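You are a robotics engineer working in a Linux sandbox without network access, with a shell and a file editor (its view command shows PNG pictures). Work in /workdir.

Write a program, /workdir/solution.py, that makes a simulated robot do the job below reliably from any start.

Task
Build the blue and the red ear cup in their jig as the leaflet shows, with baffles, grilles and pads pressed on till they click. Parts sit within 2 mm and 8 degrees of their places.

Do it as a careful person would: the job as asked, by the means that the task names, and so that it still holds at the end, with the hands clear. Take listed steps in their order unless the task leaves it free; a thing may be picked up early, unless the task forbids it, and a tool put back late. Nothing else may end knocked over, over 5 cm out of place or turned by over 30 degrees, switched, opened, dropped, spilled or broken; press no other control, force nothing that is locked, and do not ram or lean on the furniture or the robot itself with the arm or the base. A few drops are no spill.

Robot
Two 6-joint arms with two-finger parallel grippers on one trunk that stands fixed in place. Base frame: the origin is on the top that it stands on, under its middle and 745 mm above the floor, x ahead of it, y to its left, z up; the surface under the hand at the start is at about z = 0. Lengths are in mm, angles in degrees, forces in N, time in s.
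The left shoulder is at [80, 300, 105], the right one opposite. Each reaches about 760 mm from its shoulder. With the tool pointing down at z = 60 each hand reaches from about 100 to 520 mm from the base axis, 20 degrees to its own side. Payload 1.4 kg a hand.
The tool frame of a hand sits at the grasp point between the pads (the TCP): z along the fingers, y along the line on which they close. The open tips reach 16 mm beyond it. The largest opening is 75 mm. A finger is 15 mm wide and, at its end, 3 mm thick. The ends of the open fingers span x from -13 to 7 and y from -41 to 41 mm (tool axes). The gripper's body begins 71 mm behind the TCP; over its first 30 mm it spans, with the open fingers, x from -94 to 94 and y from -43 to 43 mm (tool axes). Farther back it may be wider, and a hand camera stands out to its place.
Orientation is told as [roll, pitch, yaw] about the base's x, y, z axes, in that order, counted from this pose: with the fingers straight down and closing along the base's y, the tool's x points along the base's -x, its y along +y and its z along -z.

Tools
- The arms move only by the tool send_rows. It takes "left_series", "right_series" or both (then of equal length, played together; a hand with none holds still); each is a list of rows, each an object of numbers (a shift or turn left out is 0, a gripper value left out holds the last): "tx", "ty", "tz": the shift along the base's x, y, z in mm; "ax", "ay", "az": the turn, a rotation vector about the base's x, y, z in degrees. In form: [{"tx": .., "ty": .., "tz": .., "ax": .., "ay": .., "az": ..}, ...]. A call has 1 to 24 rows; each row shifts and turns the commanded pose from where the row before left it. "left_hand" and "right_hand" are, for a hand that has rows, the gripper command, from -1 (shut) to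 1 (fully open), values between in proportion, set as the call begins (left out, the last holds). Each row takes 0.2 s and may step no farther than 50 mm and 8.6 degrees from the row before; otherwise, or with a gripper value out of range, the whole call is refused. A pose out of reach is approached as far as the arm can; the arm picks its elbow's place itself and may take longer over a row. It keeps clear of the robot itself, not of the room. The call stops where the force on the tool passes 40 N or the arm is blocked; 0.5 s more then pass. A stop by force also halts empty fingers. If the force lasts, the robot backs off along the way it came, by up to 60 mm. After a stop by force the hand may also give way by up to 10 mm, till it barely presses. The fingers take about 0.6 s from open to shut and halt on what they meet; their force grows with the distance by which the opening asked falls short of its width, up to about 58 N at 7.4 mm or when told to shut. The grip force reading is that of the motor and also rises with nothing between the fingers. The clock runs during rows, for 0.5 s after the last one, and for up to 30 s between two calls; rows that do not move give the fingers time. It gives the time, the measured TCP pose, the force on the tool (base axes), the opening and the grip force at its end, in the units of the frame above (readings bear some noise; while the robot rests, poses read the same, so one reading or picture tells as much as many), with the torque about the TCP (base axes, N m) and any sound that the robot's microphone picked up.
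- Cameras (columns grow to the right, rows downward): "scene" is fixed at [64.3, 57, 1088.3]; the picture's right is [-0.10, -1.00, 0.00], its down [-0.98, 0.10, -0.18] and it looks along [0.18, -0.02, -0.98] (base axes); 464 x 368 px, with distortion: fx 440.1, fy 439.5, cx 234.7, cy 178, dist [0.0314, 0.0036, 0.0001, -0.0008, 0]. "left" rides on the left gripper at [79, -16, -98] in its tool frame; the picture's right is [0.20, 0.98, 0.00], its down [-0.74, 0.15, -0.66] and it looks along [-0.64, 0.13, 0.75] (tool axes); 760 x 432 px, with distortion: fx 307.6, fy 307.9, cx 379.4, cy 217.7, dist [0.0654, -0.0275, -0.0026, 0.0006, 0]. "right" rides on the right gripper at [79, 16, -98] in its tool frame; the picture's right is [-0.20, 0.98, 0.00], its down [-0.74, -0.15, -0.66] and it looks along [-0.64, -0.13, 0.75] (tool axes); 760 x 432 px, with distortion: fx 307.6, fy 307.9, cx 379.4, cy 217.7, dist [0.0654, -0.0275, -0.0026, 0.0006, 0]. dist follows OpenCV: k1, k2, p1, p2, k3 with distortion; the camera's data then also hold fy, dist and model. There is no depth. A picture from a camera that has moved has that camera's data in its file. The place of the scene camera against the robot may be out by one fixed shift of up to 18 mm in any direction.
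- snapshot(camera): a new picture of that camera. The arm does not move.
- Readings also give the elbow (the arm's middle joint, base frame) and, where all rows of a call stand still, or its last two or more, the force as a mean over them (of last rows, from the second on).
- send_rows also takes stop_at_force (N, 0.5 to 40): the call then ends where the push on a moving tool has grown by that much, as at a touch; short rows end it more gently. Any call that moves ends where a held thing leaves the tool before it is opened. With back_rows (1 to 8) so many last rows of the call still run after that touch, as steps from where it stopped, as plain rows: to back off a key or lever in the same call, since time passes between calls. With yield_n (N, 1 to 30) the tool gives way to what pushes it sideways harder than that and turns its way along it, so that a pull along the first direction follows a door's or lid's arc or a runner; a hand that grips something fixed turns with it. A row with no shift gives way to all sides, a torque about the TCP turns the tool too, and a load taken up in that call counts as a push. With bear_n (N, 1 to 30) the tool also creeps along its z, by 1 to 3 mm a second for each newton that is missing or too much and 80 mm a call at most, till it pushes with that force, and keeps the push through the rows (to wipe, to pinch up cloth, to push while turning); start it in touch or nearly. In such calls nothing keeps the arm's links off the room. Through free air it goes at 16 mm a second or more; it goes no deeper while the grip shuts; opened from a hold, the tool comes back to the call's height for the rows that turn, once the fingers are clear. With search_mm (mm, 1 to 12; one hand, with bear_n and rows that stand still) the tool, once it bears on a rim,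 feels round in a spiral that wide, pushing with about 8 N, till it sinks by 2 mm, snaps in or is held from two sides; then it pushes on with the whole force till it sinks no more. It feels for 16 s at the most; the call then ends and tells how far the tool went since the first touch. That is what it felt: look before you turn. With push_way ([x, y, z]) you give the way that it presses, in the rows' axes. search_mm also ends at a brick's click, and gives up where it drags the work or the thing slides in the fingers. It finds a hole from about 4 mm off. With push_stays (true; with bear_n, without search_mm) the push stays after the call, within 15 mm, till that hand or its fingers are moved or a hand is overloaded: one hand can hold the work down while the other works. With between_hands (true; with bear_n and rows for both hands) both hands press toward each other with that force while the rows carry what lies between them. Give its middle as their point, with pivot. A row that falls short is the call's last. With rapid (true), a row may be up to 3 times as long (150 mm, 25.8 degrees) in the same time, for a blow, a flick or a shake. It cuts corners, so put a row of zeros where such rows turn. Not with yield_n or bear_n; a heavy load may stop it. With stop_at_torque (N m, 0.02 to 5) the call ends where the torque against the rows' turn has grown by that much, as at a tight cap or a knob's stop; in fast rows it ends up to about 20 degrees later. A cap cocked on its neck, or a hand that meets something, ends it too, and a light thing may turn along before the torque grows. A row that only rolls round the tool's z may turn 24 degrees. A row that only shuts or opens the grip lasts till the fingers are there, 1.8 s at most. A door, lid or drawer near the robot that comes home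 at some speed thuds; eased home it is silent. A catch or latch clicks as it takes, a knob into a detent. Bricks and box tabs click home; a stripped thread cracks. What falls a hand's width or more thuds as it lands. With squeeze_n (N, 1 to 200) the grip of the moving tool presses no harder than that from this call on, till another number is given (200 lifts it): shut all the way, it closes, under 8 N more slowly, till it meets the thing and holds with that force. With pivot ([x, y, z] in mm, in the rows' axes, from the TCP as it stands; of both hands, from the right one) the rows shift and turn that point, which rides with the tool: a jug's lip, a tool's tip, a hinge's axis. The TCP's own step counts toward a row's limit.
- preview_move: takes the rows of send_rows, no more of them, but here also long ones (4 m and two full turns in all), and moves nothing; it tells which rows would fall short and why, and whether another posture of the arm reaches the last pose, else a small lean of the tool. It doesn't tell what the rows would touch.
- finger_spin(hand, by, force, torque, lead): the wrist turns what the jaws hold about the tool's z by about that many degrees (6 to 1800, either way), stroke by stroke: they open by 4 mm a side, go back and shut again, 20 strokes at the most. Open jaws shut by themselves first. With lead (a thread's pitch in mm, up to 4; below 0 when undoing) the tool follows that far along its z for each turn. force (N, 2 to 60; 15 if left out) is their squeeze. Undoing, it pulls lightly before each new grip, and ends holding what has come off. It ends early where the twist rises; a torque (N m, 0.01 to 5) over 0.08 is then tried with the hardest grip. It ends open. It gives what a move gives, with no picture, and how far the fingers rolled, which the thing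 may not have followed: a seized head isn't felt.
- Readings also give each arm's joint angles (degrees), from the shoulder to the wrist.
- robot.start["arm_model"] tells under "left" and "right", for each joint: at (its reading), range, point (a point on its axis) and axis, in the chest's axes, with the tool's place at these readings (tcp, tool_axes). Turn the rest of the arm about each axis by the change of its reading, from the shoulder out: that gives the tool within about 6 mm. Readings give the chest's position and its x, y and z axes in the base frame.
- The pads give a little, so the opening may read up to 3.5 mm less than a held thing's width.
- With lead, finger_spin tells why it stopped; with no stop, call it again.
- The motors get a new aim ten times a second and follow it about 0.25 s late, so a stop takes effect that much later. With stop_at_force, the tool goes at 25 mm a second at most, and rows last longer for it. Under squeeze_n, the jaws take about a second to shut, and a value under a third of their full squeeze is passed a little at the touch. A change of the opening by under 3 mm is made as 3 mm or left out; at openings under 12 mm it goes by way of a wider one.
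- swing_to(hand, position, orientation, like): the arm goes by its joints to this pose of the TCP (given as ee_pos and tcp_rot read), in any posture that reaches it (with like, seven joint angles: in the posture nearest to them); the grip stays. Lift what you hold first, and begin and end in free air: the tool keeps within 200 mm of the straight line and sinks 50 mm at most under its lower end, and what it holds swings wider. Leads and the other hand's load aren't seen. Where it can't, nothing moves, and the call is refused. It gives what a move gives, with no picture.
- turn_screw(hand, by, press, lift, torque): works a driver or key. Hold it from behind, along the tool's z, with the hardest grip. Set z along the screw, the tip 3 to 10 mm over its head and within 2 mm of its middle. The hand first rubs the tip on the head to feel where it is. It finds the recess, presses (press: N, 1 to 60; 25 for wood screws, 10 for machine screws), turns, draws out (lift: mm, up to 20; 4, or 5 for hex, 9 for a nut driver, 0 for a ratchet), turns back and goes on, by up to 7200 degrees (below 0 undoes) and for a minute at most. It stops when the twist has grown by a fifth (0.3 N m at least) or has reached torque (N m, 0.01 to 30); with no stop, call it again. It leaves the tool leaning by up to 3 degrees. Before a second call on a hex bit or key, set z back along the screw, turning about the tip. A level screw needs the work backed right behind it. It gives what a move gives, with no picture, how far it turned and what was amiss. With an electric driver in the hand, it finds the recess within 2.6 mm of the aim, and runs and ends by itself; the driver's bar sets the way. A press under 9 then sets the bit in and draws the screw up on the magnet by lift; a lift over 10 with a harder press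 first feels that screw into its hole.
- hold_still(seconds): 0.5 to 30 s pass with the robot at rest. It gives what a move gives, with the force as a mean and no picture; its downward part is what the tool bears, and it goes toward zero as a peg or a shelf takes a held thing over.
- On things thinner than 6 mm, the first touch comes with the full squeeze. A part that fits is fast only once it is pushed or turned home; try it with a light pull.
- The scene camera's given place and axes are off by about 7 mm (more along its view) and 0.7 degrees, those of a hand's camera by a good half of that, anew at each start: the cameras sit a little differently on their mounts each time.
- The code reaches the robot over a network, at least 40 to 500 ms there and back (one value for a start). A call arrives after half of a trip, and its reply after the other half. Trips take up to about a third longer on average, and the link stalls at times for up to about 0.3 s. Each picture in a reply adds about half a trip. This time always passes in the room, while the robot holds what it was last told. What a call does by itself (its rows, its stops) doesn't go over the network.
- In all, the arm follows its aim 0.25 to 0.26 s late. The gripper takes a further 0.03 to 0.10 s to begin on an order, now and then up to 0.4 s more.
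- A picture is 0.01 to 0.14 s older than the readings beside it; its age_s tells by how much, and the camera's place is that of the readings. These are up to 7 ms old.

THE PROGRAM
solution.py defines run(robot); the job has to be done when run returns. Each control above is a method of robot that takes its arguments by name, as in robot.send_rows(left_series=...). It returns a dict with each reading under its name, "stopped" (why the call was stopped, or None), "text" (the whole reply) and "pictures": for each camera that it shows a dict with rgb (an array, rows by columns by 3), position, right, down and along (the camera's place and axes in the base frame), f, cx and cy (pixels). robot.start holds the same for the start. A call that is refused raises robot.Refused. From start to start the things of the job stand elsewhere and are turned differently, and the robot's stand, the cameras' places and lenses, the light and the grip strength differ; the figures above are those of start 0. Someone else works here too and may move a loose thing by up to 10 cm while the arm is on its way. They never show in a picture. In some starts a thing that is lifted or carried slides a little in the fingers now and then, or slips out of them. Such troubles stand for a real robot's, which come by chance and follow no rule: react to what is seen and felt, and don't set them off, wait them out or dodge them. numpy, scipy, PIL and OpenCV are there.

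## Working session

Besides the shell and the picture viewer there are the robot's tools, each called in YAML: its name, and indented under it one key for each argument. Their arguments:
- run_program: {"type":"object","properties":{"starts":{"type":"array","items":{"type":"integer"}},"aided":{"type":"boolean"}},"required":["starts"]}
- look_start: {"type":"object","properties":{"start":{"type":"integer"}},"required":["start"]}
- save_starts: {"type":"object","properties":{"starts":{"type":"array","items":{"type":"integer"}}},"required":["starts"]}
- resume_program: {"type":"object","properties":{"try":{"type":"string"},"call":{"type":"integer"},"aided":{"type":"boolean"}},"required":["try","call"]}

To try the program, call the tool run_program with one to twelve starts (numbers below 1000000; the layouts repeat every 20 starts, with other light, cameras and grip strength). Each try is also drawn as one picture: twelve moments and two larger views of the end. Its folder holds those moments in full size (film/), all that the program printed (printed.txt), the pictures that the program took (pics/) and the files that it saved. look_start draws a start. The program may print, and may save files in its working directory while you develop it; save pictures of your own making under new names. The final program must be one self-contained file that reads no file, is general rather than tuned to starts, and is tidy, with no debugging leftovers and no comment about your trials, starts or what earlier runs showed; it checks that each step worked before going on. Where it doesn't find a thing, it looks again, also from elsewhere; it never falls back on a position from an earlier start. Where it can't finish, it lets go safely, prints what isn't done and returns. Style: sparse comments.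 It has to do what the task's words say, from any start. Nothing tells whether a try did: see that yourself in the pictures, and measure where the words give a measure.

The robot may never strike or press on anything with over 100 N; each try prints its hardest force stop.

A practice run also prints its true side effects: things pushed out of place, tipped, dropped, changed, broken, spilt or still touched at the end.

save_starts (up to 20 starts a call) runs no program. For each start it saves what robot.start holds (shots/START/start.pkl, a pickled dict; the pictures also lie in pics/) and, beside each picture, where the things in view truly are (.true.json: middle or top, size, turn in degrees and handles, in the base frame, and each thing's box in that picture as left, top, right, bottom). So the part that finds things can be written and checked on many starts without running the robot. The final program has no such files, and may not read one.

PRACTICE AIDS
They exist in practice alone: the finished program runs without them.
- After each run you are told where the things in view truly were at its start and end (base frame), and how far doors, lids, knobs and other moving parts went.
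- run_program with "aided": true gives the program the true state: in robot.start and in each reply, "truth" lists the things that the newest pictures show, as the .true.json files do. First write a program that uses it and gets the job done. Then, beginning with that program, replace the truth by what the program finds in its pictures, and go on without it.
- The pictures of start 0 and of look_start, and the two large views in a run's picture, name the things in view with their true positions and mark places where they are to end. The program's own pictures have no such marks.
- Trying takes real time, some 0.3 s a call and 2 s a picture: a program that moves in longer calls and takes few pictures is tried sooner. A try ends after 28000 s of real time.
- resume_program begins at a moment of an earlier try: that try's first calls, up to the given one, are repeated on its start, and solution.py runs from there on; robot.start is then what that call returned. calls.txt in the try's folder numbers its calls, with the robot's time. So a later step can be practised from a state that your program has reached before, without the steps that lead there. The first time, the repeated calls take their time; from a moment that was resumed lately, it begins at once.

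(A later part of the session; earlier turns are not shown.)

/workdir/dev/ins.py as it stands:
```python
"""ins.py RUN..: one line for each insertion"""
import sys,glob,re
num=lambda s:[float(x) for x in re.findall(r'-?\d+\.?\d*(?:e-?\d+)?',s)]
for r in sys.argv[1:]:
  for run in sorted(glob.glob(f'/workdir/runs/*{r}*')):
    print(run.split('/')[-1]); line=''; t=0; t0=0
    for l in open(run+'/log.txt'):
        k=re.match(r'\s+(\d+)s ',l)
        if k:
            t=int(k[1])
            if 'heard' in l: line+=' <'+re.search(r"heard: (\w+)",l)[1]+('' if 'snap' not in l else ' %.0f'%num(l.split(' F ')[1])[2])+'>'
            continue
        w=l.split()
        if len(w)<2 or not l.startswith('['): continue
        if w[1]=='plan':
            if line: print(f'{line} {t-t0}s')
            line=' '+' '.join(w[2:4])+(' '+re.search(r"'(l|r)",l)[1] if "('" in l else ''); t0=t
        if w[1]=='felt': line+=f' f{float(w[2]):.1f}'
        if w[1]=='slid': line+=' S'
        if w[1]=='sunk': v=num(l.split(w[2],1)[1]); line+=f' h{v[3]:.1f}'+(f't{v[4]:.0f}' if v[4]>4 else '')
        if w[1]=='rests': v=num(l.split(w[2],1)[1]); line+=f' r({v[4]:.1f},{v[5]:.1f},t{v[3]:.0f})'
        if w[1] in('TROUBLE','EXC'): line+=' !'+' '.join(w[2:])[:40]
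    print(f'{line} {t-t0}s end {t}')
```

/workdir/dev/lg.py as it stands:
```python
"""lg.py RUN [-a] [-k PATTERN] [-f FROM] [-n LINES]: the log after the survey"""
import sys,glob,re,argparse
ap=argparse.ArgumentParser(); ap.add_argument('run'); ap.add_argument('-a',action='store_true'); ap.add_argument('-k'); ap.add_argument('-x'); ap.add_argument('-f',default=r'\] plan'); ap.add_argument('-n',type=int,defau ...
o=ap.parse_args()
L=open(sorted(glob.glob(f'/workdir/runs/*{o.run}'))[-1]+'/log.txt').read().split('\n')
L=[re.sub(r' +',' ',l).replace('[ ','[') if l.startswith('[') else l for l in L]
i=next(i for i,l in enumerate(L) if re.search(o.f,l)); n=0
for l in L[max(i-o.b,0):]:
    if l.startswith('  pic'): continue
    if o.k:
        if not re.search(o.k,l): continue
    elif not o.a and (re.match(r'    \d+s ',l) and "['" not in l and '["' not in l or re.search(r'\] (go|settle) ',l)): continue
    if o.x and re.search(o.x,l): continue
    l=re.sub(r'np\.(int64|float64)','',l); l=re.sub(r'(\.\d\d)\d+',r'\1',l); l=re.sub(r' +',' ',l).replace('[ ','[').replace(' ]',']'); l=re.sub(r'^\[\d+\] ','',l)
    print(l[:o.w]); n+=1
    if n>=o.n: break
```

```bash
cd /workdir; cat src/f_find.py dev/devtools.py dev/stub.py
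```

```text
# ---------------------------------------------------------------- finding things

CELL = 2.0
TABLE_HALF, TABLE_DEPTH = 605.0, 445.0  # the top's extent, from the jig's middle
BOARD_TOP, POST_TOP, POST_RADIUS, CARTON_TOP = 6.0, 14.0, 18.0, 110.0
LEAFLET_HALF, LEAFLET_SLOPE, LEAFLET_TOP = 210.0, 2.75, 270.0
# What each kind of part looks like from above, at which heights, and the radius of its hollow.
LOOKS = {"baffle": (None, (18, 10), -1), "shell": (None, (18,), -1), "pad": ("black", (10,), 13), "driver": ("gold", (10,), -1),
         "grille": ("rough", (18, 10), -1), "board": ("green", (10,), 7), "lens": ("snow", (18, 10), -1)}


def disc(radius, hole=-1.0):
    steps = np.arange(-int(radius / CELL) - 1, int(radius / CELL) + 2) * CELL
    distance = np.hypot(steps[:, None], steps)
    return np.float32((distance <= radius) & (distance > hole))


def mean_over(layer, mask):
    return cv2.filter2D(np.float32(layer), -1, mask / mask.sum(), borderType=cv2.BORDER_CONSTANT)


class Plan:
    """Pictures laid onto a level: how much each cell looks like each material."""

    def __init__(self, pictures, low, high, z, materials):
        xs, ys = np.arange(low[0], high[0], CELL), np.arange(low[1], high[1], CELL)
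        self.cells = np.stack(np.broadcast_arrays(xs[:, None], ys, z), -1)
        self.mean, self.most = ({m: np.zeros(self.cells.shape[:2], np.float32) for m in materials} for _ in range(2))
        self.weight = np.zeros(self.cells.shape[:2], np.float32)
        for picture in pictures:
            rays = np.float32(self.cells - picture.pose[:3, 3])
            lengths = np.linalg.norm(rays, axis=-1)
            near = (rays @ np.float32(picture.pose[:3, 2]) > 0.5 * lengths) & (rays[..., 2] < -0.38 * lengths)
            pixels = picture.project(self.cells[near])
            shown = picture.shows(pixels)
            near[near] = shown
            colours = picture.colours(pixels[shown])
            weight = (250 * rays[near, 2] / lengths[near] ** 2) ** 2
            self.weight[near] += weight
            for material in materials:
                value = (picture.sample(picture.roughness(), pixels[shown]) * likeness("shaded", colours)
                         if material == "rough" else likeness(material, colours))
                self.mean[material][near] += weight * value
                self.most[material][near] = np.maximum(self.most[material][near], value)
        for material in materials:
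            self.mean[material] /= self.weight + 1e-3

    def peaks(self, score, apart, count):
        score, found = score.copy(), []
        while len(found) < count and score.max() > 0.06:
            place = self.cells[np.unravel_index(np.argmax(score), score.shape)]
            found.append((score.max(), place))
            score[np.linalg.norm(self.cells - place, axis=-1) < apart] = 0
        return found


class Ground:
    """Heights of the top and of all that stands fixed on it; without pictures, the worst that is likely."""

    def __init__(self, jig, pictures=(), doubt=0.0):
        self.low, high = np.array([-140.0, jig[1, 3] - 720]), np.array([860, jig[1, 3] + 720])
        plan = Plan(pictures, self.low, high, BOARD_TOP, ("mat", "wood"))
        self.cells = plan.cells
        x, y = plan.cells[..., 0], plan.cells[..., 1]
        u, v = np.moveaxis(apply(inverse(jig), plan.cells)[..., :2], -1, 0)
        self.mat, wood = (mean_over(plan.most[m], disc(3)) > 0.6 for m in ("mat", "wood"))
        self.wood = wood & ~self.mat & (u < 170)
        self.plate = (np.abs(u) < JIG_HALF[0] + 1) & (np.abs(v) < JIG_HALF[1] + 1)
        self.unknown = ~(self.mat | wood | self.plate)
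        nearest = tuple(distance_transform_edt(~(self.mat | wood), return_distances=False, return_indices=True))
        self.level = np.float32(np.where(self.plate, JIG_TOP, BOARD_TOP * self.wood[nearest]))
        self.fixed = self.level.copy()
        from_nest = np.hypot(u, np.abs(v) - NEST_Y["blue"])
        self.fixed[(from_nest > NEST_INNER - 2) & (from_nest < NEST_OUTER + 1)] = JIG_TOP + NEST_HEIGHT
        wide = cv2.morphologyEx(np.uint8(~self.mat), cv2.MORPH_OPEN, np.ones((36, 36), np.uint8)) > 0
        self.fixed[wide & (u > 240) & (np.abs(v) > 340)] = CARTON_TOP
        self.fixed[(x < 100) & (np.abs(np.abs(y) - 300) < 104)] = 12
        self.fixed[np.hypot(x - 60, np.abs(y) - 300) < 45] = 130
        self.fixed[np.hypot(x, y) < 58] = 50
        self.fixed[np.hypot(x, y) < 30] = 900
        self.fixed[(np.abs(v) > TABLE_HALF - 4 - doubt) | (u > TABLE_DEPTH - 4)] = 900
        foot = self.find_leaflet(u > 110) if pictures else jig @ frame(p=135 * X)
        u, v = np.moveaxis(apply(inverse(foot), self.cells)[..., :2], -1, 0)
        under = (u > -4) & (np.abs(v) < LEAFLET_HALF + (8 if pictures else 100))
        self.fixed[under] = np.maximum(self.fixed, np.minimum(20 + LEAFLET_SLOPE * u, LEAFLET_TOP))[under]
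        self.snug, self.padded = (cv2.dilate(self.fixed, np.uint8(disc(margin))) for margin in (4, 12))

    def find_leaflet(self, beyond):
        """The foot of the standing leaflet, a long straight edge beyond the jig."""
        steps = np.arange(-15, 16) * CELL, np.arange(-125, 126) * CELL
        window = np.stack(np.broadcast_arrays(steps[0][:, None], steps[1], 0), -1)
        covered, best = np.float32(~self.mat & ~self.wood & beyond), (-1, None)
        for yaw in np.arange(-12, 12.1, 1.5):
            u, v = np.moveaxis(apply(frame(turn(-Z * yaw)), window)[..., :2], -1, 0)
            inside = (u > 0) & (u < 8) & (np.abs(v) < LEAFLET_HALF)
            outside = (u > -14) & (u < 8) & (np.abs(v) < LEAFLET_HALF + 30) & ~inside
            score = mean_over(covered, np.float32(inside)) - mean_over(covered, np.float32(outside))
            score[self.cells[..., 0] > 660] = 0
            place = np.unravel_index(np.argmax(score), score.shape)
            if score[place] > best[0]:
                best = score[place], frame(turn(Z * yaw), self.cells[place])
        trace("leaflet", best[0], best[1][:3, 3], turn_of(best[1][:3, :3]))  # DEV
        return best[1]

    def account_for(self, part):
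        """The top is bare where a part hid it, but for the post that it may rest on."""
        distance = np.linalg.norm((self.cells - part.middle)[..., :2], axis=-1)
        self.unknown &= distance > part.shape.radius + 9
        if part.lowest > BOARD_TOP + 4 and part.kind in ("baffle", "grille") and not self.at(self.plate, part.middle):
            self.unknown |= distance < POST_RADIUS

    def gap_under(self, part):
        rims = apply(part.pose, part.shape.rims[:, :3])
        return np.percentile(rims[:, 2] - self.at(self.level, rims), 2)

    def at(self, layer, points):
        index = np.clip(np.rint((np.asarray(points)[..., :2] - self.low) / CELL).astype(int), 0, np.array(layer.shape) - 1)
        return layer[index[..., 0], index[..., 1]]


def good_views(pictures, middle, radius, count):
    """The pictures that show a place best, from sides that differ."""
    rated = []
    for picture in pictures:
        ray = unit(picture.pose[:3, 3] - middle)
        if ray[2] > 0.4 and -ray @ picture.pose[:3, 2] > 0.55:
            shown = picture.shows(picture.project(middle + ring(radius + 3, 0, 12))).mean()
            if shown > 0.6:
                rated.append([shown ** 3 * picture.scale_at(middle) * ray[2], ray, picture])
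    chosen = []
    while rated and len(chosen) < count:
        _, ray, picture = rated.pop(int(np.argmax([r[0] for r in rated])))
        chosen.append(picture)
        for other in rated:
            other[0] *= 1 - 0.6 * ramp(other[1] @ ray, 0.7, 1.0)
    return chosen


def likely_axes(kind, level_only):
    """Ways in which a part may lie."""
    if level_only:
        return [turn(Z * yaw) for yaw in ((0, 45, 90, 135) if kind == "board" else (0,))]
    tilts = {"lens": (45, 90, 135, 180), "driver": (20, 35), "board": (20,)}.get(kind, (15,))
    return [turn(turn(Z * way) @ X * tilt) @ R for tilt in tilts for way in range(0, 360, {90: 24, 180: 360}.get(tilt, 60))
            for R in likely_axes(kind, True)[::2]]


def hole_agrees(lens, views):
    """From 0 to 1: whether the views show a dark hole in the one end of a lens, and none in the other."""
    votes, weights = [0.5], [0.1]
    for picture, shift in zip(views, lens.shifts):
        facing = unit(picture.pose[:3, 3] - lens.middle) @ lens.pose[:3, 2]
        z, radius = (lens.shape.height, 6.4) if facing > 0 else (0, 3.8)
        hole, face = (picture.colours(picture.project(apply(lens.pose, ring(r, z, 8)) + shift)).sum(-1) + 20 for r in (1.3, radius))
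        dark = ramp(np.median(face) / np.mean(hole), 1.1, 1.3)
        votes.append(dark if facing > 0 else 1 - dark)
        weights.append(ramp(abs(facing), 0.3, 0.6))
    return np.average(votes, weights=weights)


def fit_at(kind, colour, place, pictures, ground, others):
    """The best fit of a part about a place, with its agreement."""
    shape = SHAPES[kind]
    views = good_views(pictures, place, shape.radius, 5)
    others = [p for p in others if np.linalg.norm(p.middle - place) < 75]

    def rough(R, middle, lift=0.0):
        part = Part(kind, colour, frame(R, middle - R[:, 2] * shape.height / 2))
        part.pose[2, 3] += lift - ground.gap_under(part)
        part.fit(views[:3], (6, 3.5), [10, 10, 3, 6, 6, 20], others)
        return part.fit(views[:3], (2,), [5, 5, 3, 8, 8, 10], others)

    def fine(part):
        part.fit(views, (3, 2), [5, 5, 4, 10, 10, 10], others)
        part.fit(views, (1.5, 1.5), [5, 5, 4, 10, 10, 10], others)
        part.agreement *= 1 - ramp(abs(ground.gap_under(part) - 3), 7, 16)
        if kind == "lens":
            part.agreement *= 0.6 + 0.4 * ramp(hole_agrees(part, views), 0.1, 0.6)
        return part

    def ranked(parts):
        return sorted(parts, key=lambda p: -p.agreement)

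    if not views:
        return None
    tried = [rough(R, place, lift) for lift in {"baffle": (8, 0), "grille": (6, 0)}.get(kind, (0,)) for R in likely_axes(kind, True)]
    best = ranked(tried)[0]
    if best.agreement < 0.6 or kind in ("lens", "board"):
        middles = [place] if best.agreement < 0.35 else [place, best.middle] if kind == "lens" else [best.middle]
        tried += [rough(R, middle) for middle in middles for R in likely_axes(kind, False)]
    best = ranked(fine(part) for part in ranked(tried)[:5])[0]
    for _ in range(2):
        if 0.33 < best.agreement < 0.6:
            steps = np.vstack([np.eye(6), -np.eye(6)]) * [2.5, 2.5, 2.5, 14, 14, 20]
            best = ranked([best] + [fine(Part(kind, colour, nudged(best.pose, step))) for step in steps])[0]
    return best


def look_alike(kind, colour, plan, free, on_plate):
    """How much each free cell looks like the middle of this kind of part."""
    radius, (material, _, hole) = SHAPES[kind].radius, LOOKS[kind]
    if kind == "lens" and plan.cells[0, 0, 2] > 15:
        # On the pale jig it stands out only by its dark hole and its bright top.
        light = cv2.GaussianBlur(plan.mean["light"], (0, 0), 0.5)
        round_hole = np.min([np.roll(light, step[:2], (0, 1)) for step in np.rint(ring(3, 0, 8)).astype(int)], 0)
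        top = mean_over(light, disc(7)) - cv2.dilate(mean_over(light, disc(3)), np.uint8(disc(15, 12)))
        return free * on_plate * np.maximum(1.5 * (round_hole - light), 0.5 + top)
    if kind == "lens":
        free = free & ~on_plate
    layer = plan.mean[colour or material] * free
    score = mean_over(layer, disc(radius, hole)) - 0.6 * mean_over(layer, disc(radius + 14, radius + 5))
    if kind == "board":
        green = plan.mean["mat"] * free
        score += mean_over((1 - green) * free * (plan.weight > 0.05), disc(5)) * mean_over(green, disc(14, 9)) ** 2
    return free * score


def likely_places(kind, colour, plans, ground, known, count):
    """The places that look most like this kind of part."""
    radius, rated, places = SHAPES[kind].radius, [], []
    for plan in (plans[z] for z in LOOKS[kind][1]):
        free = ground.at(ground.padded, plan.cells) < 25
        for part in known:
            free &= np.linalg.norm((plan.cells - part.middle)[..., :2], axis=-1) > part.shape.radius + 1
        rated += plan.peaks(look_alike(kind, colour, plan, free, ground.at(ground.plate, plan.cells)), radius + 5, count)
    for _, place in sorted(rated, key=lambda r: -r[0]):
        if all(np.linalg.norm((place - other)[:2]) > radius for other in places):
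            places.append(place)
    return places


def find_parts(wanted, pictures, ground, known, low, high):
    """Looks for the wanted (kind, colour) pairs in a window of the top; the known parts are left out."""
    plans = {10: Plan(pictures, low, high, 10, ("snow", "green", "mat", "gold", "black", "rough", "blue", "red")),
             18: Plan(pictures, low, high, 18, ("light", "rough", "blue", "red"))}
    found = []
    for kind, colour in sorted(set(wanted), key=lambda w: (list(LOOKS).index(w[0]), w[1])):
        count, fits = wanted.count((kind, colour)), []
        for place in likely_places(kind, colour, plans, ground, known + found, count + 4):
            if sum(p.agreement > 0.68 for p in fits) >= count:
                break
            part = fit_at(kind, colour, place, pictures, ground, known + found)
            trace("fit", kind, colour, place, part and (round(part.agreement, 2), part.middle.round(1), round(part.tilt)))  # DEV
            if part is not None and part.agreement > 0.38 and ground.at(ground.padded, part.middle) < 25:
                fits.append(part)
        for part in sorted(fits, key=lambda p: -p.agreement):
            apart = [np.linalg.norm(part.middle - p.middle) / max(part.shape.radius, p.shape.radius) for p in known + found]
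            if count and min(apart, default=1) > 0.7:
                found.append(part)
                count -= 1
    return found


import numpy as np, pickle, time, glob, os, sys, types
def source(dev=True):
    s=''.join(open(f).read() for f in sorted(glob.glob('/workdir/src/[a-z]_*.py')))
    if not dev: s=''.join(l for l in s.splitlines(True) if not l.rstrip().endswith('# DEV'))
    return s
def load():
    m=types.ModuleType('sol'); sys.modules['sol']=m
    src=source(); open('/tmp/sol_%d.py'%os.getpid(),'w').write(src)
    exec(compile(src,'/tmp/sol_%d.py'%os.getpid(),'exec'),m.__dict__); return m
class Rec:
    def __init__(s,m,robot):
        s.m=m; s.robot=robot; s.f=open('log.txt','w',buffering=1); s.t0=time.time(); s.pics=[]; s.sends=[]; s.sights=[]; m.trace=s; s.n=0; s.truth=None; s.troubles=0; s.most=7; s.cap=4000
        np.set_printoptions(precision=2,suppress=True,linewidth=220)
        s.truths=[]; snap=robot.snapshot
        def snapshot(**k):
            r=snap(**k); s.truths.append(r.get('truth')); return r
        robot.snapshot=snapshot
    def __call__(s,kind,*a):
        if kind=='bench': s.bench=a[0]; return
        if kind=='picture':
            p,d=a; p.index=len(s.pics); s.pics.append(p); s.f.write(f'  pic {p.index} {p.arm.side}\n'); return
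        if kind=='sight':
            part,p,step=a; s.sights.append((p.index,part.kind,part.colour,s.m.inverse(p.pose)@part.pose,part.agreement))
            T=[t for t in s.truths[p.index] or [] if KIND.get(t['name'])==part.kind]
            t=T and min(T,key=lambda t:np.linalg.norm(t['centre']-part.middle))
            s.f.write(f"  sight {part.kind} pic {p.index} agr {part.agreement:.2f} at {part.middle.round(1)} tilt {part.tilt:.1f} moved {step[:3].round(1)}"+(f" TRUE {t['centre']} t{t['tilt']} y{t['yaw']}" if t else '')+"\n"); return
        if kind=='send':
            arm,aims,before,r,o=a; s.n+=1
            ex=[l for l in r['text'].split('\n') if not l.startswith(('left_','right_','chest','time_s')) and 'joints allow' not in l]
            s.truth=r.get('truth',s.truth)
            s.sends.append((arm.side,aims[-1],before,arm.angles,arm.force,arm.moment,r['time_s']))
            T=arm.pose
            s.f.write(f"    {r['time_s']:.0f}s {arm.side[0]} n{len(aims)} tip {(T[:3,3]+16*T[:3,2]).round(1)} F {arm.force} gap {arm.gap} {o if o else ''} {ex if ex else ''}\n"); return
        if kind=='clear': return
        s.f.write(f'[{time.time()-s.t0:.0f}] '+kind+' '+' '.join(str(x) for x in a)+'\n')
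        s.troubles+=kind=='TROUBLE'
        if s.troubles>=s.most or time.time()-s.t0>s.cap: s.most=s.cap=1e9; raise SystemError('dev guard')
    def save(s,bench,**more):
        for a in bench.arms: a.robot=a.reply=None
        r=bench.robot; bench.robot=None
        for p in s.pics:
            for k in('free','cache','unspeckled'): p.__dict__.pop(k,None)
        pickle.dump(dict(bench=bench,pics=s.pics,sends=s.sends,sights=s.sights,truths=s.truths,start={k:v for k,v in s.robot.start.items()},**more),open('data.pkl','wb'))
def unpickle(run):
    d=pickle.load(open(f'/workdir/runs/{run}/data.pkl','rb'))
    m=sys.modules['sol']; b=d['bench']
    for p in d['pics']:
        if not hasattr(p,'lag'): p.lag=p.slack*m.LAG
    if len(b.arms[0].errors)==26:
        for arm in b.arms: arm.gains=np.ones(3,np.float32); e=arm.errors; arm.errors=np.r_[e[:12],np.zeros(10),e[20:25]]
        b.jig=m.calibrate(b.arms,d['pics'],b.jig)
        for arm in b.arms: m.balance_colours(arm,[p for p in d['pics'] if p.arm is arm and p.jig_view is not None],b.jig)
    for p in d['pics']: p.free=p.free_of_hand()
    return d
KIND={'cup shell':'shell','lamp lens':'lens','round lamp board':'board','speaker driver':'driver','baffle ring':'baffle','speaker grille':'grille','ear pad':'pad'}
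def truth_parts(m,truth):
    out=[]; seen={}
    for t in truth:
        k=KIND.get(t['name'])
        if k is None: continue
        n=seen[k]=seen.get(k,-1)+1
        p=m.Part(k,('blue','red')[n%2] if k in('shell','baffle') else None,m.frame(m.turn([0,0,t['yaw']]),np.array(t['centre'])-[0,0,m.SHAPES[k].height/2]))
        if t['tilt']==0: p.pose[2,3]=t['foot_top_z'][0]
        p.t=t; out.append(p)
    return out
def layout_truth(n):
    import json
    return (lambda d:d if isinstance(d,list) else d['things'])(json.load(open(f'/workdir/shots/{n%20}/pics/000_scene.true.json')))
def overlay(m,pic,part,size=300,half=None,gamma=.7,others=()):
    import cv2
    c=pic.project(part.middle); h=half or (part.shape.radius+7)*pic.scale_at(part.middle)*1.15; k=size/2/h
    im=cv2.warpAffine(pic.raw,np.array([[k,0,size/2-k*c[0]],[0,k,size/2-k*c[1]]]),(size,size),flags=cv2.INTER_CUBIC)
    im=((im/255.)**gamma*255).astype(np.uint8)
    f=part.match(pic,part.pose,1.5,others)
    for q,e,w in zip(pic.project(m.apply(part.pose,f[:,:3])),f[:,6],f[:,7]):
        cv2.circle(im,tuple(np.int32((k*(q-c)+size/2)*4)),5,(255,255,0) if w>.3 and abs(e)<.9 else (255,0,255),-1,cv2.LINE_AA,2)
    return im
def sheet(ims,cols,path='/tmp/v.png'):
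    import cv2
    ims=list(ims)
    while len(ims)%cols: ims.append(ims[0]*0)
    cv2.imwrite(path,np.vstack([np.hstack(ims[i:i+cols]) for i in range(0,len(ims),cols)])[...,::-1])
import sys; sys.path.insert(0,'/workdir/dev')
import devtools, traceback
def run(robot):
    m=devtools.load(); rec=devtools.Rec(m,robot)
    try: m.run(robot)
    except Exception: rec('EXC',traceback.format_exc()); print('EXC')
    rec.save(rec.bench)
```

```bash
cd /workdir; cp -r src /tmp/src_ctx10; ls runs | tail -12; python dev/ins.py 036_start63; python dev/lg.py 036_start63 -f "plan baffle red" -n 130 -w 200
```

```text
032_start64
033_start64
034_start64
035_start0
036_start61
036_start62
036_start63
036_start65
036_start66
036_start77
036_start78
036_start79
036_start63
 shell blue l h0.9 r(-0.1,-0.3,t0) 38s
 shell red r h-0.5 r(0.7,-1.7,t0) 53s
 lens blue l f1.1 h0.3 r(-0.2,0.0,t0) 73s
 lens red l S f0.3 h0.4 r(0.5,0.5,t0) 78s
 board blue l f1.3 h0.0 r(0.2,-0.2,t0) 73s
 board red r 0s
 aside board r 45s
 board red r f0.1 h0.3 r(-0.7,0.7,t0) 52s
 baffle blue l h1.3 r(-0.8,-0.1,t2) <snap 28> r(-0.1,-0.0,t0) 70s
 baffle red r h0.1 r(0.4,-1.9,t0) !a baffle does not sit well in the red cu 132s
 baffle red 0s
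 aside driver r S 75s
 baffle red 0s
 aside baffle !a baffle is not where it was !no baffle was found for the red cup !no baffle was found for the red cup !no baffle was found for the red cup !no baffle was found for the red cup !no baffle was found for the red cup !Traceback (most recent call last): 587s end 1504
plan baffle red [400. -330. 18.] 1.7 ('right', (0), 4)
 sight baffle pic 117 agr 0.88 at [401.1 -331.1 17.3] tilt 1.3 moved [1. -1. -0.3] TRUE [400.0, -331.0, 18.0] t0 y-95.0
 sight baffle pic 118 agr 0.87 at [401.9 -331. 17.4] tilt 2.0 moved [0.8 0.2 0.1] TRUE [400.0, -331.0, 18.0] t0 y-95.0
 sight baffle pic 118 agr 0.64 at [400.3 -330.3 19.8] tilt 0.6 moved [1.4 0.4 -0.6] TRUE [400.0, -331.0, 18.0] t0 y-95.0
 sight baffle pic 118 agr 0.78 at [403.4 -331.2 15.2] tilt 3.7 moved [0.2 0.5 0.9] TRUE [400.0, -331.0, 18.0] t0 y-95.0
miss [-0.2 -0.1 0.4 -0.3 0.4 0.8]
gripped baffle 56 54.8
 sight baffle pic 119 agr 0.83 at [403.3 -330.6 38.8] tilt 2.2 moved [-0.3 -0. 0.1] TRUE [402.0, -331.0, 39.0] t0 y-97.0
 sight baffle pic 119 agr 0.83 at [403.3 -330.6 38.8] tilt 2.3 moved [-0.3 -0. 0.1] TRUE [402.0, -331.0, 39.0] t0 y-97.0
held [0.3 -0. -0.1 -0. -0.1 -0.] [0.96 0.83]
anchor 153 0.82 [0.46 0.16 0.43 0.14 -0.13 0.02]
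 sight shell pic 120 agr 0.73 at [296.3 -36.9 20.4] tilt 0.0 moved [-0.5 -0.6 -0.3] TRUE [296.0, -38.0, 20.0] t0 y157.0
 sight baffle pic 120 agr 0.77 at [294.3 -33.9 59.2] tilt 0.6 moved [0.1 -0. -0.3] TRUE [293.0, -36.0, 61.0] t2 y-48.0
 sight baffle pic 120 agr 0.76 at [294.4 -33.9 59.1] tilt 0.6 moved [0.1 0. -0.4] TRUE [293.0, -36.0, 61.0] t2 y-48.0
held [0. -0.1 0.3 -0. 0.2 -0.] [0.9 0.76]
anchor 137 0.79 [0.68 1.02 0.52 -0.04 -0.06 0.04]
 sight shell pic 121 agr 0.90 at [296.4 -36.9 20.6] tilt 0.0 moved [-0.4 -0.6 -0.1] TRUE [296.0, -38.0, 20.0] t0 y157.0
 sight baffle pic 121 agr 0.93 at [296.1 -37.3 41.2] tilt 0.3 moved [0. 0.1 -0.] TRUE [295.0, -39.0, 43.0] t2 y-49.0
 sight baffle pic 121 agr 0.93 at [296.1 -37.3 41.2] tilt 0.5 moved [0. 0.1 -0.] TRUE [295.0, -39.0, 43.0] t2 y-49.0
held [-0.1 0. 0. 0.1 0. -0.] [1.06 0.93]
 sight shell pic 122 agr 0.78 at [296.8 -36.2 20.7] tilt 0.0 moved [-0.1 0. -0.] TRUE [296.0, -38.0, 20.0] t0 y157.0
 sight baffle pic 122 agr 0.90 at [297.2 -36.3 40.3] tilt 0.3 moved [-0.1 0. 0.1] TRUE [296.0, -38.0, 43.0] t2 y-48.0
 sight baffle pic 122 agr 0.90 at [297.2 -36.3 40.3] tilt 0.6 moved [-0.1 -0. 0.1] TRUE [296.0, -38.0, 43.0] t2 y-48.0
held [0. 0. -0.1 0.1 -0.1 -0.] [1.03 0.9]
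aim [0. 0. 0.] [-0.02 -0.56 0.] 7.32 0.2
 sight shell pic 123 agr 0.97 at [296.8 -36.1 20.7] tilt 0.0 moved [-0.1 0.2 0.] TRUE [296.0, -38.0, 20.0] t0 y157.0
 sight baffle pic 123 agr 0.91 at [297.2 -36.4 38.4] tilt 0.5 moved [-0. 0. 0.1] TRUE [296.0, -38.0, 40.0] t2 y-48.0
 sight baffle pic 123 agr 0.91 at [297.1 -36.5 38.5] tilt 0.9 moved [-0.1 -0.1 0.2] TRUE [296.0, -38.0, 40.0] t2 y-48.0
held [-0. 0. -0.1 0.2 -0. -0.] [1.04 0.91]
aim [0. 0. 0.] [0.15 -0.4 0.] 5.39 0.3
dipped 5.43 [-3. -4.3 0.9]
dipped 0.21 [-3.9 -4.3 3.2]
 sight shell pic 124 agr 0.91 at [296.6 -36.4 20.7] tilt 0.0 moved [-0.2 -0.2 -0.] TRUE [296.0, -38.0, 20.0] t0 y157.0
 sight baffle pic 124 agr 0.83 at [296. -37.9 32.9] tilt 1.6 moved [0.1 0. -0.1] TRUE [295.0, -40.0, 35.0] t3 y-48.0
 sight baffle pic 124 agr 0.84 at [295.9 -38. 33.2] tilt 2.0 moved [-0.1 -0.1 0.2] TRUE [295.0, -40.0, 35.0] t3 y-48.0
held [-0.1 -0. 0.1 0.1 0.1 -0.] [0.96 0.84]
sunk baffle 0 [-1. -1.74 0.05] 1.5
anchor 165 0.82 [0.01 0.65 0.1 -0.1 -0.08 0.01]
 sight shell pic 125 agr 0.86 at [296.4 -36.8 20.5] tilt 0.0 moved [-0.5 -0.6 -0.2] TRUE [296.0, -37.0, 20.0] t0 y157.0
 sight baffle pic 125 agr 0.91 at [296.6 -37.1 32.] tilt 0.3 moved [-0.3 -0.8 -0.9] TRUE [295.0, -39.0, 35.0] t3 y-48.0
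 sight baffle pic 125 agr 0.75 at [296.2 -37.4 33.2] tilt 2.5 moved [-0.7 -1.3 -1.7] TRUE [295.0, -39.0, 35.0] t3 y-48.0
 sight baffle pic 125 agr 0.93 at [296.1 -37.5 33.] tilt 1.6 moved [0.3 0.4 0.] TRUE [295.0, -39.0, 35.0] t3 y-48.0
rests baffle [-0.31 -0.8 -0.85] 0.3 0.44 -1.91 0
dipped 1.69 [-4. -5. 2.2]
dipped 0.08 [-2.8 -4.8 3.]
press 5 [0. 0.1 2.1 -0.4 0.3 0.3] [0.7 1.4 9.9]
press 10 [-0.1 0.1 1.7 -0.4 0.2 0.3] [-0.5 -1.4 15.4]
press 15 [0.1 0.2 1.4 -0.3 0.2 0.3] [-0.2 2.1 23.1]
press 20 [-1.4 -1.1 -0.5 -0.7 0.5 0.3] [-1.2 0.2 27.9]
press 25 [-2.1 -1. -3.4 -0.8 0.6 0.3] [2.4 4.9 35.5]
 795s r n6 tip [296.2 -35.3 43.7] F [0.8 0.7 6.6] gap 34.8 ['stops so far: 1, the hardest at 42 N', 'stopped in row 5 (right hand): the force on the tool passed its limit at 42 N (the readings are fro
press 30 [-0.1 0.1 1.1 -0.4 0.1 0.4] [0.8 0.7 6.6]
 797s r n6 tip [295.9 -34.6 44.] F [1.4 0.6 7.1] gap 34.8 ['stops so far: 2, the hardest at 48 N', 'stopped in row 5 (right hand): the force on the tool passed its limit at 48 N (the readings are from
press 35 [-0.3 0.4 1.2 -0.6 0.1 0.5] [1.4 0.6 7.1]
 799s r n6 tip [295.9 -34.8 44.8] F [0.9 1.1 6.9] gap 34.8 ['stops so far: 3, the hardest at 52 N', 'stopped in row 5 (right hand): the force on the tool passed its limit at 52 N (the readings are fro
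press 40 [-0.3 0.3 1.1 -0.9 0.3 0.5] [0.9 1.1 6.9]
 801s r n5 tip [296.3 -35.9 37.6] F [1.1 -0.3 4.6] gap 34.8 ['stops so far: 3, the hardest at 52 N']
 802s r n5 tip [293.2 -39.4 48.5] F [0.3 0.2 -3.5] gap 34.8 ['stops so far: 3, the hardest at 52 N']
regained left [0. 0. 0.] [0.01 0.29 -0.5 -0.09 0.01 0.07]
regained right [0. 0. 0.] [-0.1 -0.11 0.01 0.12 -0.07 0.]
 808s r n13 tip [297.9 -35.1 61.9] F [3.6 4.3 0.6] gap 34.8 ['stops so far: 3, the hardest at 52 N']
anchor 124 0.72 [-0.39 1.4 0.83 0.36 0.04 0.06]
 sight shell pic 126 agr 0.49 at [297. -36.9 20.6] tilt 0.0 moved [0.1 -0.6 -0.1] TRUE [296.0, -38.0, 20.0] t0 y158.0
 811s r n3 tip [296.9 -37.6 63.6] F [-2.9 -6.5 -2.9] gap 34.8 {'right_hand': -0.04} ['stops so far: 3, the hardest at 52 N']
 812s r n4 tip [297.5 -36.1 44.] F [0.6 1. 2.8] gap 34.8 ['stops so far: 3, the hardest at 52 N']
 814s r n2 tip [297. -36.1 40.3] F [1.2 1.9 0.6] gap 34.8 ['stops so far: 3, the hardest at 52 N']
 815s r n2 tip [297. -36. 40.3] F [1.1 1.4 -0.3] gap 34.8 ['stops so far: 3, the hardest at 52 N']
 816s r n2 tip [297.1 -36.4 40.2] F [-0.1 0.1 -0.5] gap 34.8 ['stops so far: 3, the hardest at 52 N']
 817s r n2 tip [297.1 -36.1 40.1] F [-0.6 -1. -0.9] gap 34.8 ['stops so far: 3, the hardest at 52 N']
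 819s r n5 tip [296.9 -36.2 38.8] F [-2.9 -5.5 2.9] gap 34.8 ['stops so far: 3, the hardest at 52 N']
dipped 1.38 [-2.9 -5.5 2.9]
 821s r n5 tip [296.8 -36.3 38.4] F [-2.4 -4.6 3.3] gap 34.8 ['stops so far: 3, the hardest at 52 N']
dipped 0.41 [-2.4 -4.6 3.3]
 823s r n6 tip [296.3 -35.8 38.4] F [0.3 0. 9.2] gap 34.8 ['stops so far: 3, the hardest at 52 N']
press 5 [-0.6 0.5 2.3 -0.5 0.7 0.4] [0.3 0. 9.2]
 825s r n6 tip [296.2 -36.2 38.1] F [0.3 1. 15.8] gap 34.8 ['stops so far: 3, the hardest at 52 N']
press 10 [-0.7 0. 2.1 -0.5 0.8 0.4] [0.3 1. 15.8]
 827s r n6 tip [294.5 -36.8 36.9] F [0.2 2.1 22.9] gap 34.8 ['stops so far: 3, the hardest at 52 N']
press 15 [-2.4 -0.5 0.8 -0.7 0.9 0.5] [0.2 2.1 22.9]
 829s r n6 tip [294.1 -36.4 34.8] F [2.3 3.6 29.] gap 34.8 ['stops so far: 3, the hardest at 52 N']
press 20 [-2.7 -0.1 -1.3 -0.8 1. 0.6] [2.3 3.6 29.]
 831s r n6 tip [294. -36.5 32.9] F [2.2 3.5 35.4] gap 34.8 ['stops so far: 3, the hardest at 52 N']
press 25 [-2.9 -0.2 -3.2 -0.8 1.1 0.6] [2.2 3.5 35.4]
 833s r n6 tip [298.1 -35.2 43.8] F [1.4 1. 7.2] gap 34.8 ['stops so far: 4, the hardest at 52 N', 'stopped in row 5 (right hand): the force on the tool passed its limit at 41 N (the readings are from
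press 30 [-1.1 0.5 1. -0.7 0.6 0.5] [1.4 1. 7.2]
 835s r n6 tip [298.6 -34.7 44.1] F [0.7 1.2 6.7] gap 34.8 ['stops so far: 5, the hardest at 52 N', 'stopped in row 5 (right hand): the force on the tool passed its limit at 48 N (the readings are fro
press 35 [-1.1 0.4 1. -1. 0.6 0.6] [0.7 1.2 6.7]
 837s r n6 tip [298.9 -34.7 45.] F [1.3 0.7 7.7] gap 34.8 ['stops so far: 6, the hardest at 53 N', 'stopped in row 5 (right hand): the force on the tool passed its limit at 53 N (the readings are from
press 40 [-1.1 0.4 0.9 -1.1 0.6 0.6] [1.3 0.7 7.7]
 839s r n5 tip [296.1 -35.9 37.5] F [1. -0.3 4.6] gap 34.8 ['stops so far: 6, the hardest at 53 N']
 840s r n5 tip [291.7 -35.8 52.2] F [-0.2 -0.5 -3.3] gap 34.8 ['stops so far: 6, the hardest at 53 N']
TROUBLE a baffle does not sit well in the red cup
 842s r n3 tip [289.5 -37.5 54.5] F [0. -1.7 -2.3] gap 34.8 ['stops so far: 6, the hardest at 53 N']
plan baffle red [297. -37. 32.] inf None
plan aside driver [358. -65. 6.] ('right', (30), 9, array([344., -424., 1.]))
regained left [0. 0. 0.] [0.01 -0.11 0.36 0.04 0.01 0.07]
regained right [0. 0. 0.] [-0.02 0.11 0.17 0.1 -0.08 -0.03]
 859s l n3 tip [232.7 421.4 123.5] F [-3.4 0.4 0.8] gap 35.6 ['stops so far: 6, the hardest at 53 N']
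 860s r n4 tip [289.7 -36.2 56.9] F [-1.3 -2.1 -1.3] gap 53.6 {'right_hand': 0.43} ['stops so far: 6, the hardest at 53 N']
 865s r n16 tip [363. -64.1 50.3] F [-7. -3.9 -2.1] gap 53.6 {'right_hand': 0.43} ['stops so far: 6, the hardest at 53 N']
 sight driver pic 127 agr 0.80 at [358.1 -66.5 5.8] tilt 2.1 moved [0.5 -1.1 -0.2] TRUE [357.0, -67.0, 6.0] t3 y-108.0
 sight baffle pic 127 agr 0.78 at [295.4 -38.6 32.7] tilt 0.6 moved [-1.1 -1.6 0.6] TRUE [295.0, -40.0, 35.0] t3 y-48.0
 867s r n6 tip [360.3 -65.3 19.1] F [0.8 -0.4 2.8] gap 53.6 ['stops so far: 6, the hardest at 53 N']
 sight driver pic 128 agr 0.72 at [358.9 -65.5 5.7] tilt 2.1 moved [0.7 1.1 -0.1] TRUE [357.0, -67.0, 6.0] t3 y-108.0
 sight driver pic 128 agr 0.58 at [357. -66.5 8.1] tilt 3.3 moved [1. 0.8 -0.6] TRUE [357.0, -67.0, 6.0] t3 y-108.0
 sight driver pic 128 agr 0.67 at [360.5 -65.3 3.1] tilt 2.2 moved [0.2 0.4 0.3] TRUE [357.0, -67.0, 6.0] t3 y-108.0
 869s r n3 tip [359.9 -64.7 12.9] F [-0.7 -0.4 2.7] gap 53.6 ['stops so far: 6, the hardest at 53 N']
 871s r n2 tip [360.6 -64.6 8.3] F [1. 0.3 0.2] gap 53.6 ['stops so far: 6, the hardest at 53 N']
 872s r n2 tip [359.4 -65.2 8.3] F [-0.5 -0.5 -1.4] gap 53.6 ['stops so far: 6, the hardest at 53 N']
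 873s r n2 tip [360.7 -64.8 8.3] F [1.2 0.3 -0.2] gap 53.6 ['stops so far: 6, the hardest at 53 N']
 874s r n2 tip [359.3 -64.8 8.3] F [-0.5 0. -0.3] gap 53.6 ['stops so far: 6, the hardest at 53 N']
 876s r n2 tip [359.5 -65.1 8.1] F [-1.4 -2. -1.] gap 53.6 ['stops so far: 6, the hardest at 53 N']
 877s r n2 tip [359.9 -65. 8.1] F [-1.3 -2.2 -0.4] gap 53.6 ['stops so far: 6, the hardest at 53 N']
 878s r n2 tip [360.1 -65. 8.2] F [-1. -0.6 0.1] gap 53.6 ['stops so far: 6, the hardest at 53 N']
 880s r n2 tip [360. -64.7 8.3] F [-1. -1.3 -0.2] gap 53.6 ['stops so far: 6, the hardest at 53 N']
 881s r n2 tip [360. -64.7 8.2] F [0.5 -0.2 0.6] gap 53.6 ['stops so far: 6, the hardest at 53 N']
regained right [0. 0. 0.] [0.02 -0. 0. 0. -0.01 0.01]
 883s r n2 tip [360.3 -65.6 11.1] F [1.1 -0.3 -3.2] gap 53.6 ['stops so far: 6, the hardest at 53 N']
 884s r n2 tip [361.8 -63.4 11.3] F [1.7 2.2 0.6] gap 53.6 ['stops so far: 6, the hardest at 53 N']
 886s r n2 tip [360.5 -63.8 10.1] F [0.1 0.1 -1.3] gap 53.6 ['stops so far: 6, the hardest at 53 N']
 887s r n2 tip [359.8 -64.2 8.4] F [-1.3 -1.3 -1.2] gap 53.6 ['stops so far: 6, the hardest at 53 N']
 888s r n2 tip [359.2 -65. 8.4] F [-2.9 -2. -0.9] gap 53.6 ['stops so far: 6, the hardest at 53 N']
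 889s r n2 tip [359.4 -65.2 8.3] F [0.9 1.1 0.7] gap 53.6 ['stops so far: 6, the hardest at 53 N']
 891s r n2 tip [359.4 -65.3 8.3] F [0. -0.1 -0.3] gap 53.6 ['stops so far: 6, the hardest at 53 N']
 892s r n2 tip [359.2 -65.1 8.2] F [-3. -3.1 -1.3] gap 53.6 ['stops so far: 6, the hardest at 53 N']
 893s r n2 tip [359.3 -64.9 8.] F [-1.8 -1.6 0.] gap 53.6 ['stops so far: 6, the hardest at 53 N']
 894s r n2 tip [359.4 -64.6 8.1] F [1.6 1.1 0.6] gap 53.6 ['stops so far: 6, the hardest at 53 N']
regained right [0. 0. 0.] [0.03 0. -0.01 -0.01 0.06 0.01]
miss [-0.3 0. 1.4 -0.2 0.4 0.7]
 898s r n7 tip [359.2 -64.2 8.4] F [2. 1.9 -0.2] gap 38.4 {'squeeze_n': 30, 'right_hand': -1.0} ['stops so far: 6, the hardest at 53 N']
```

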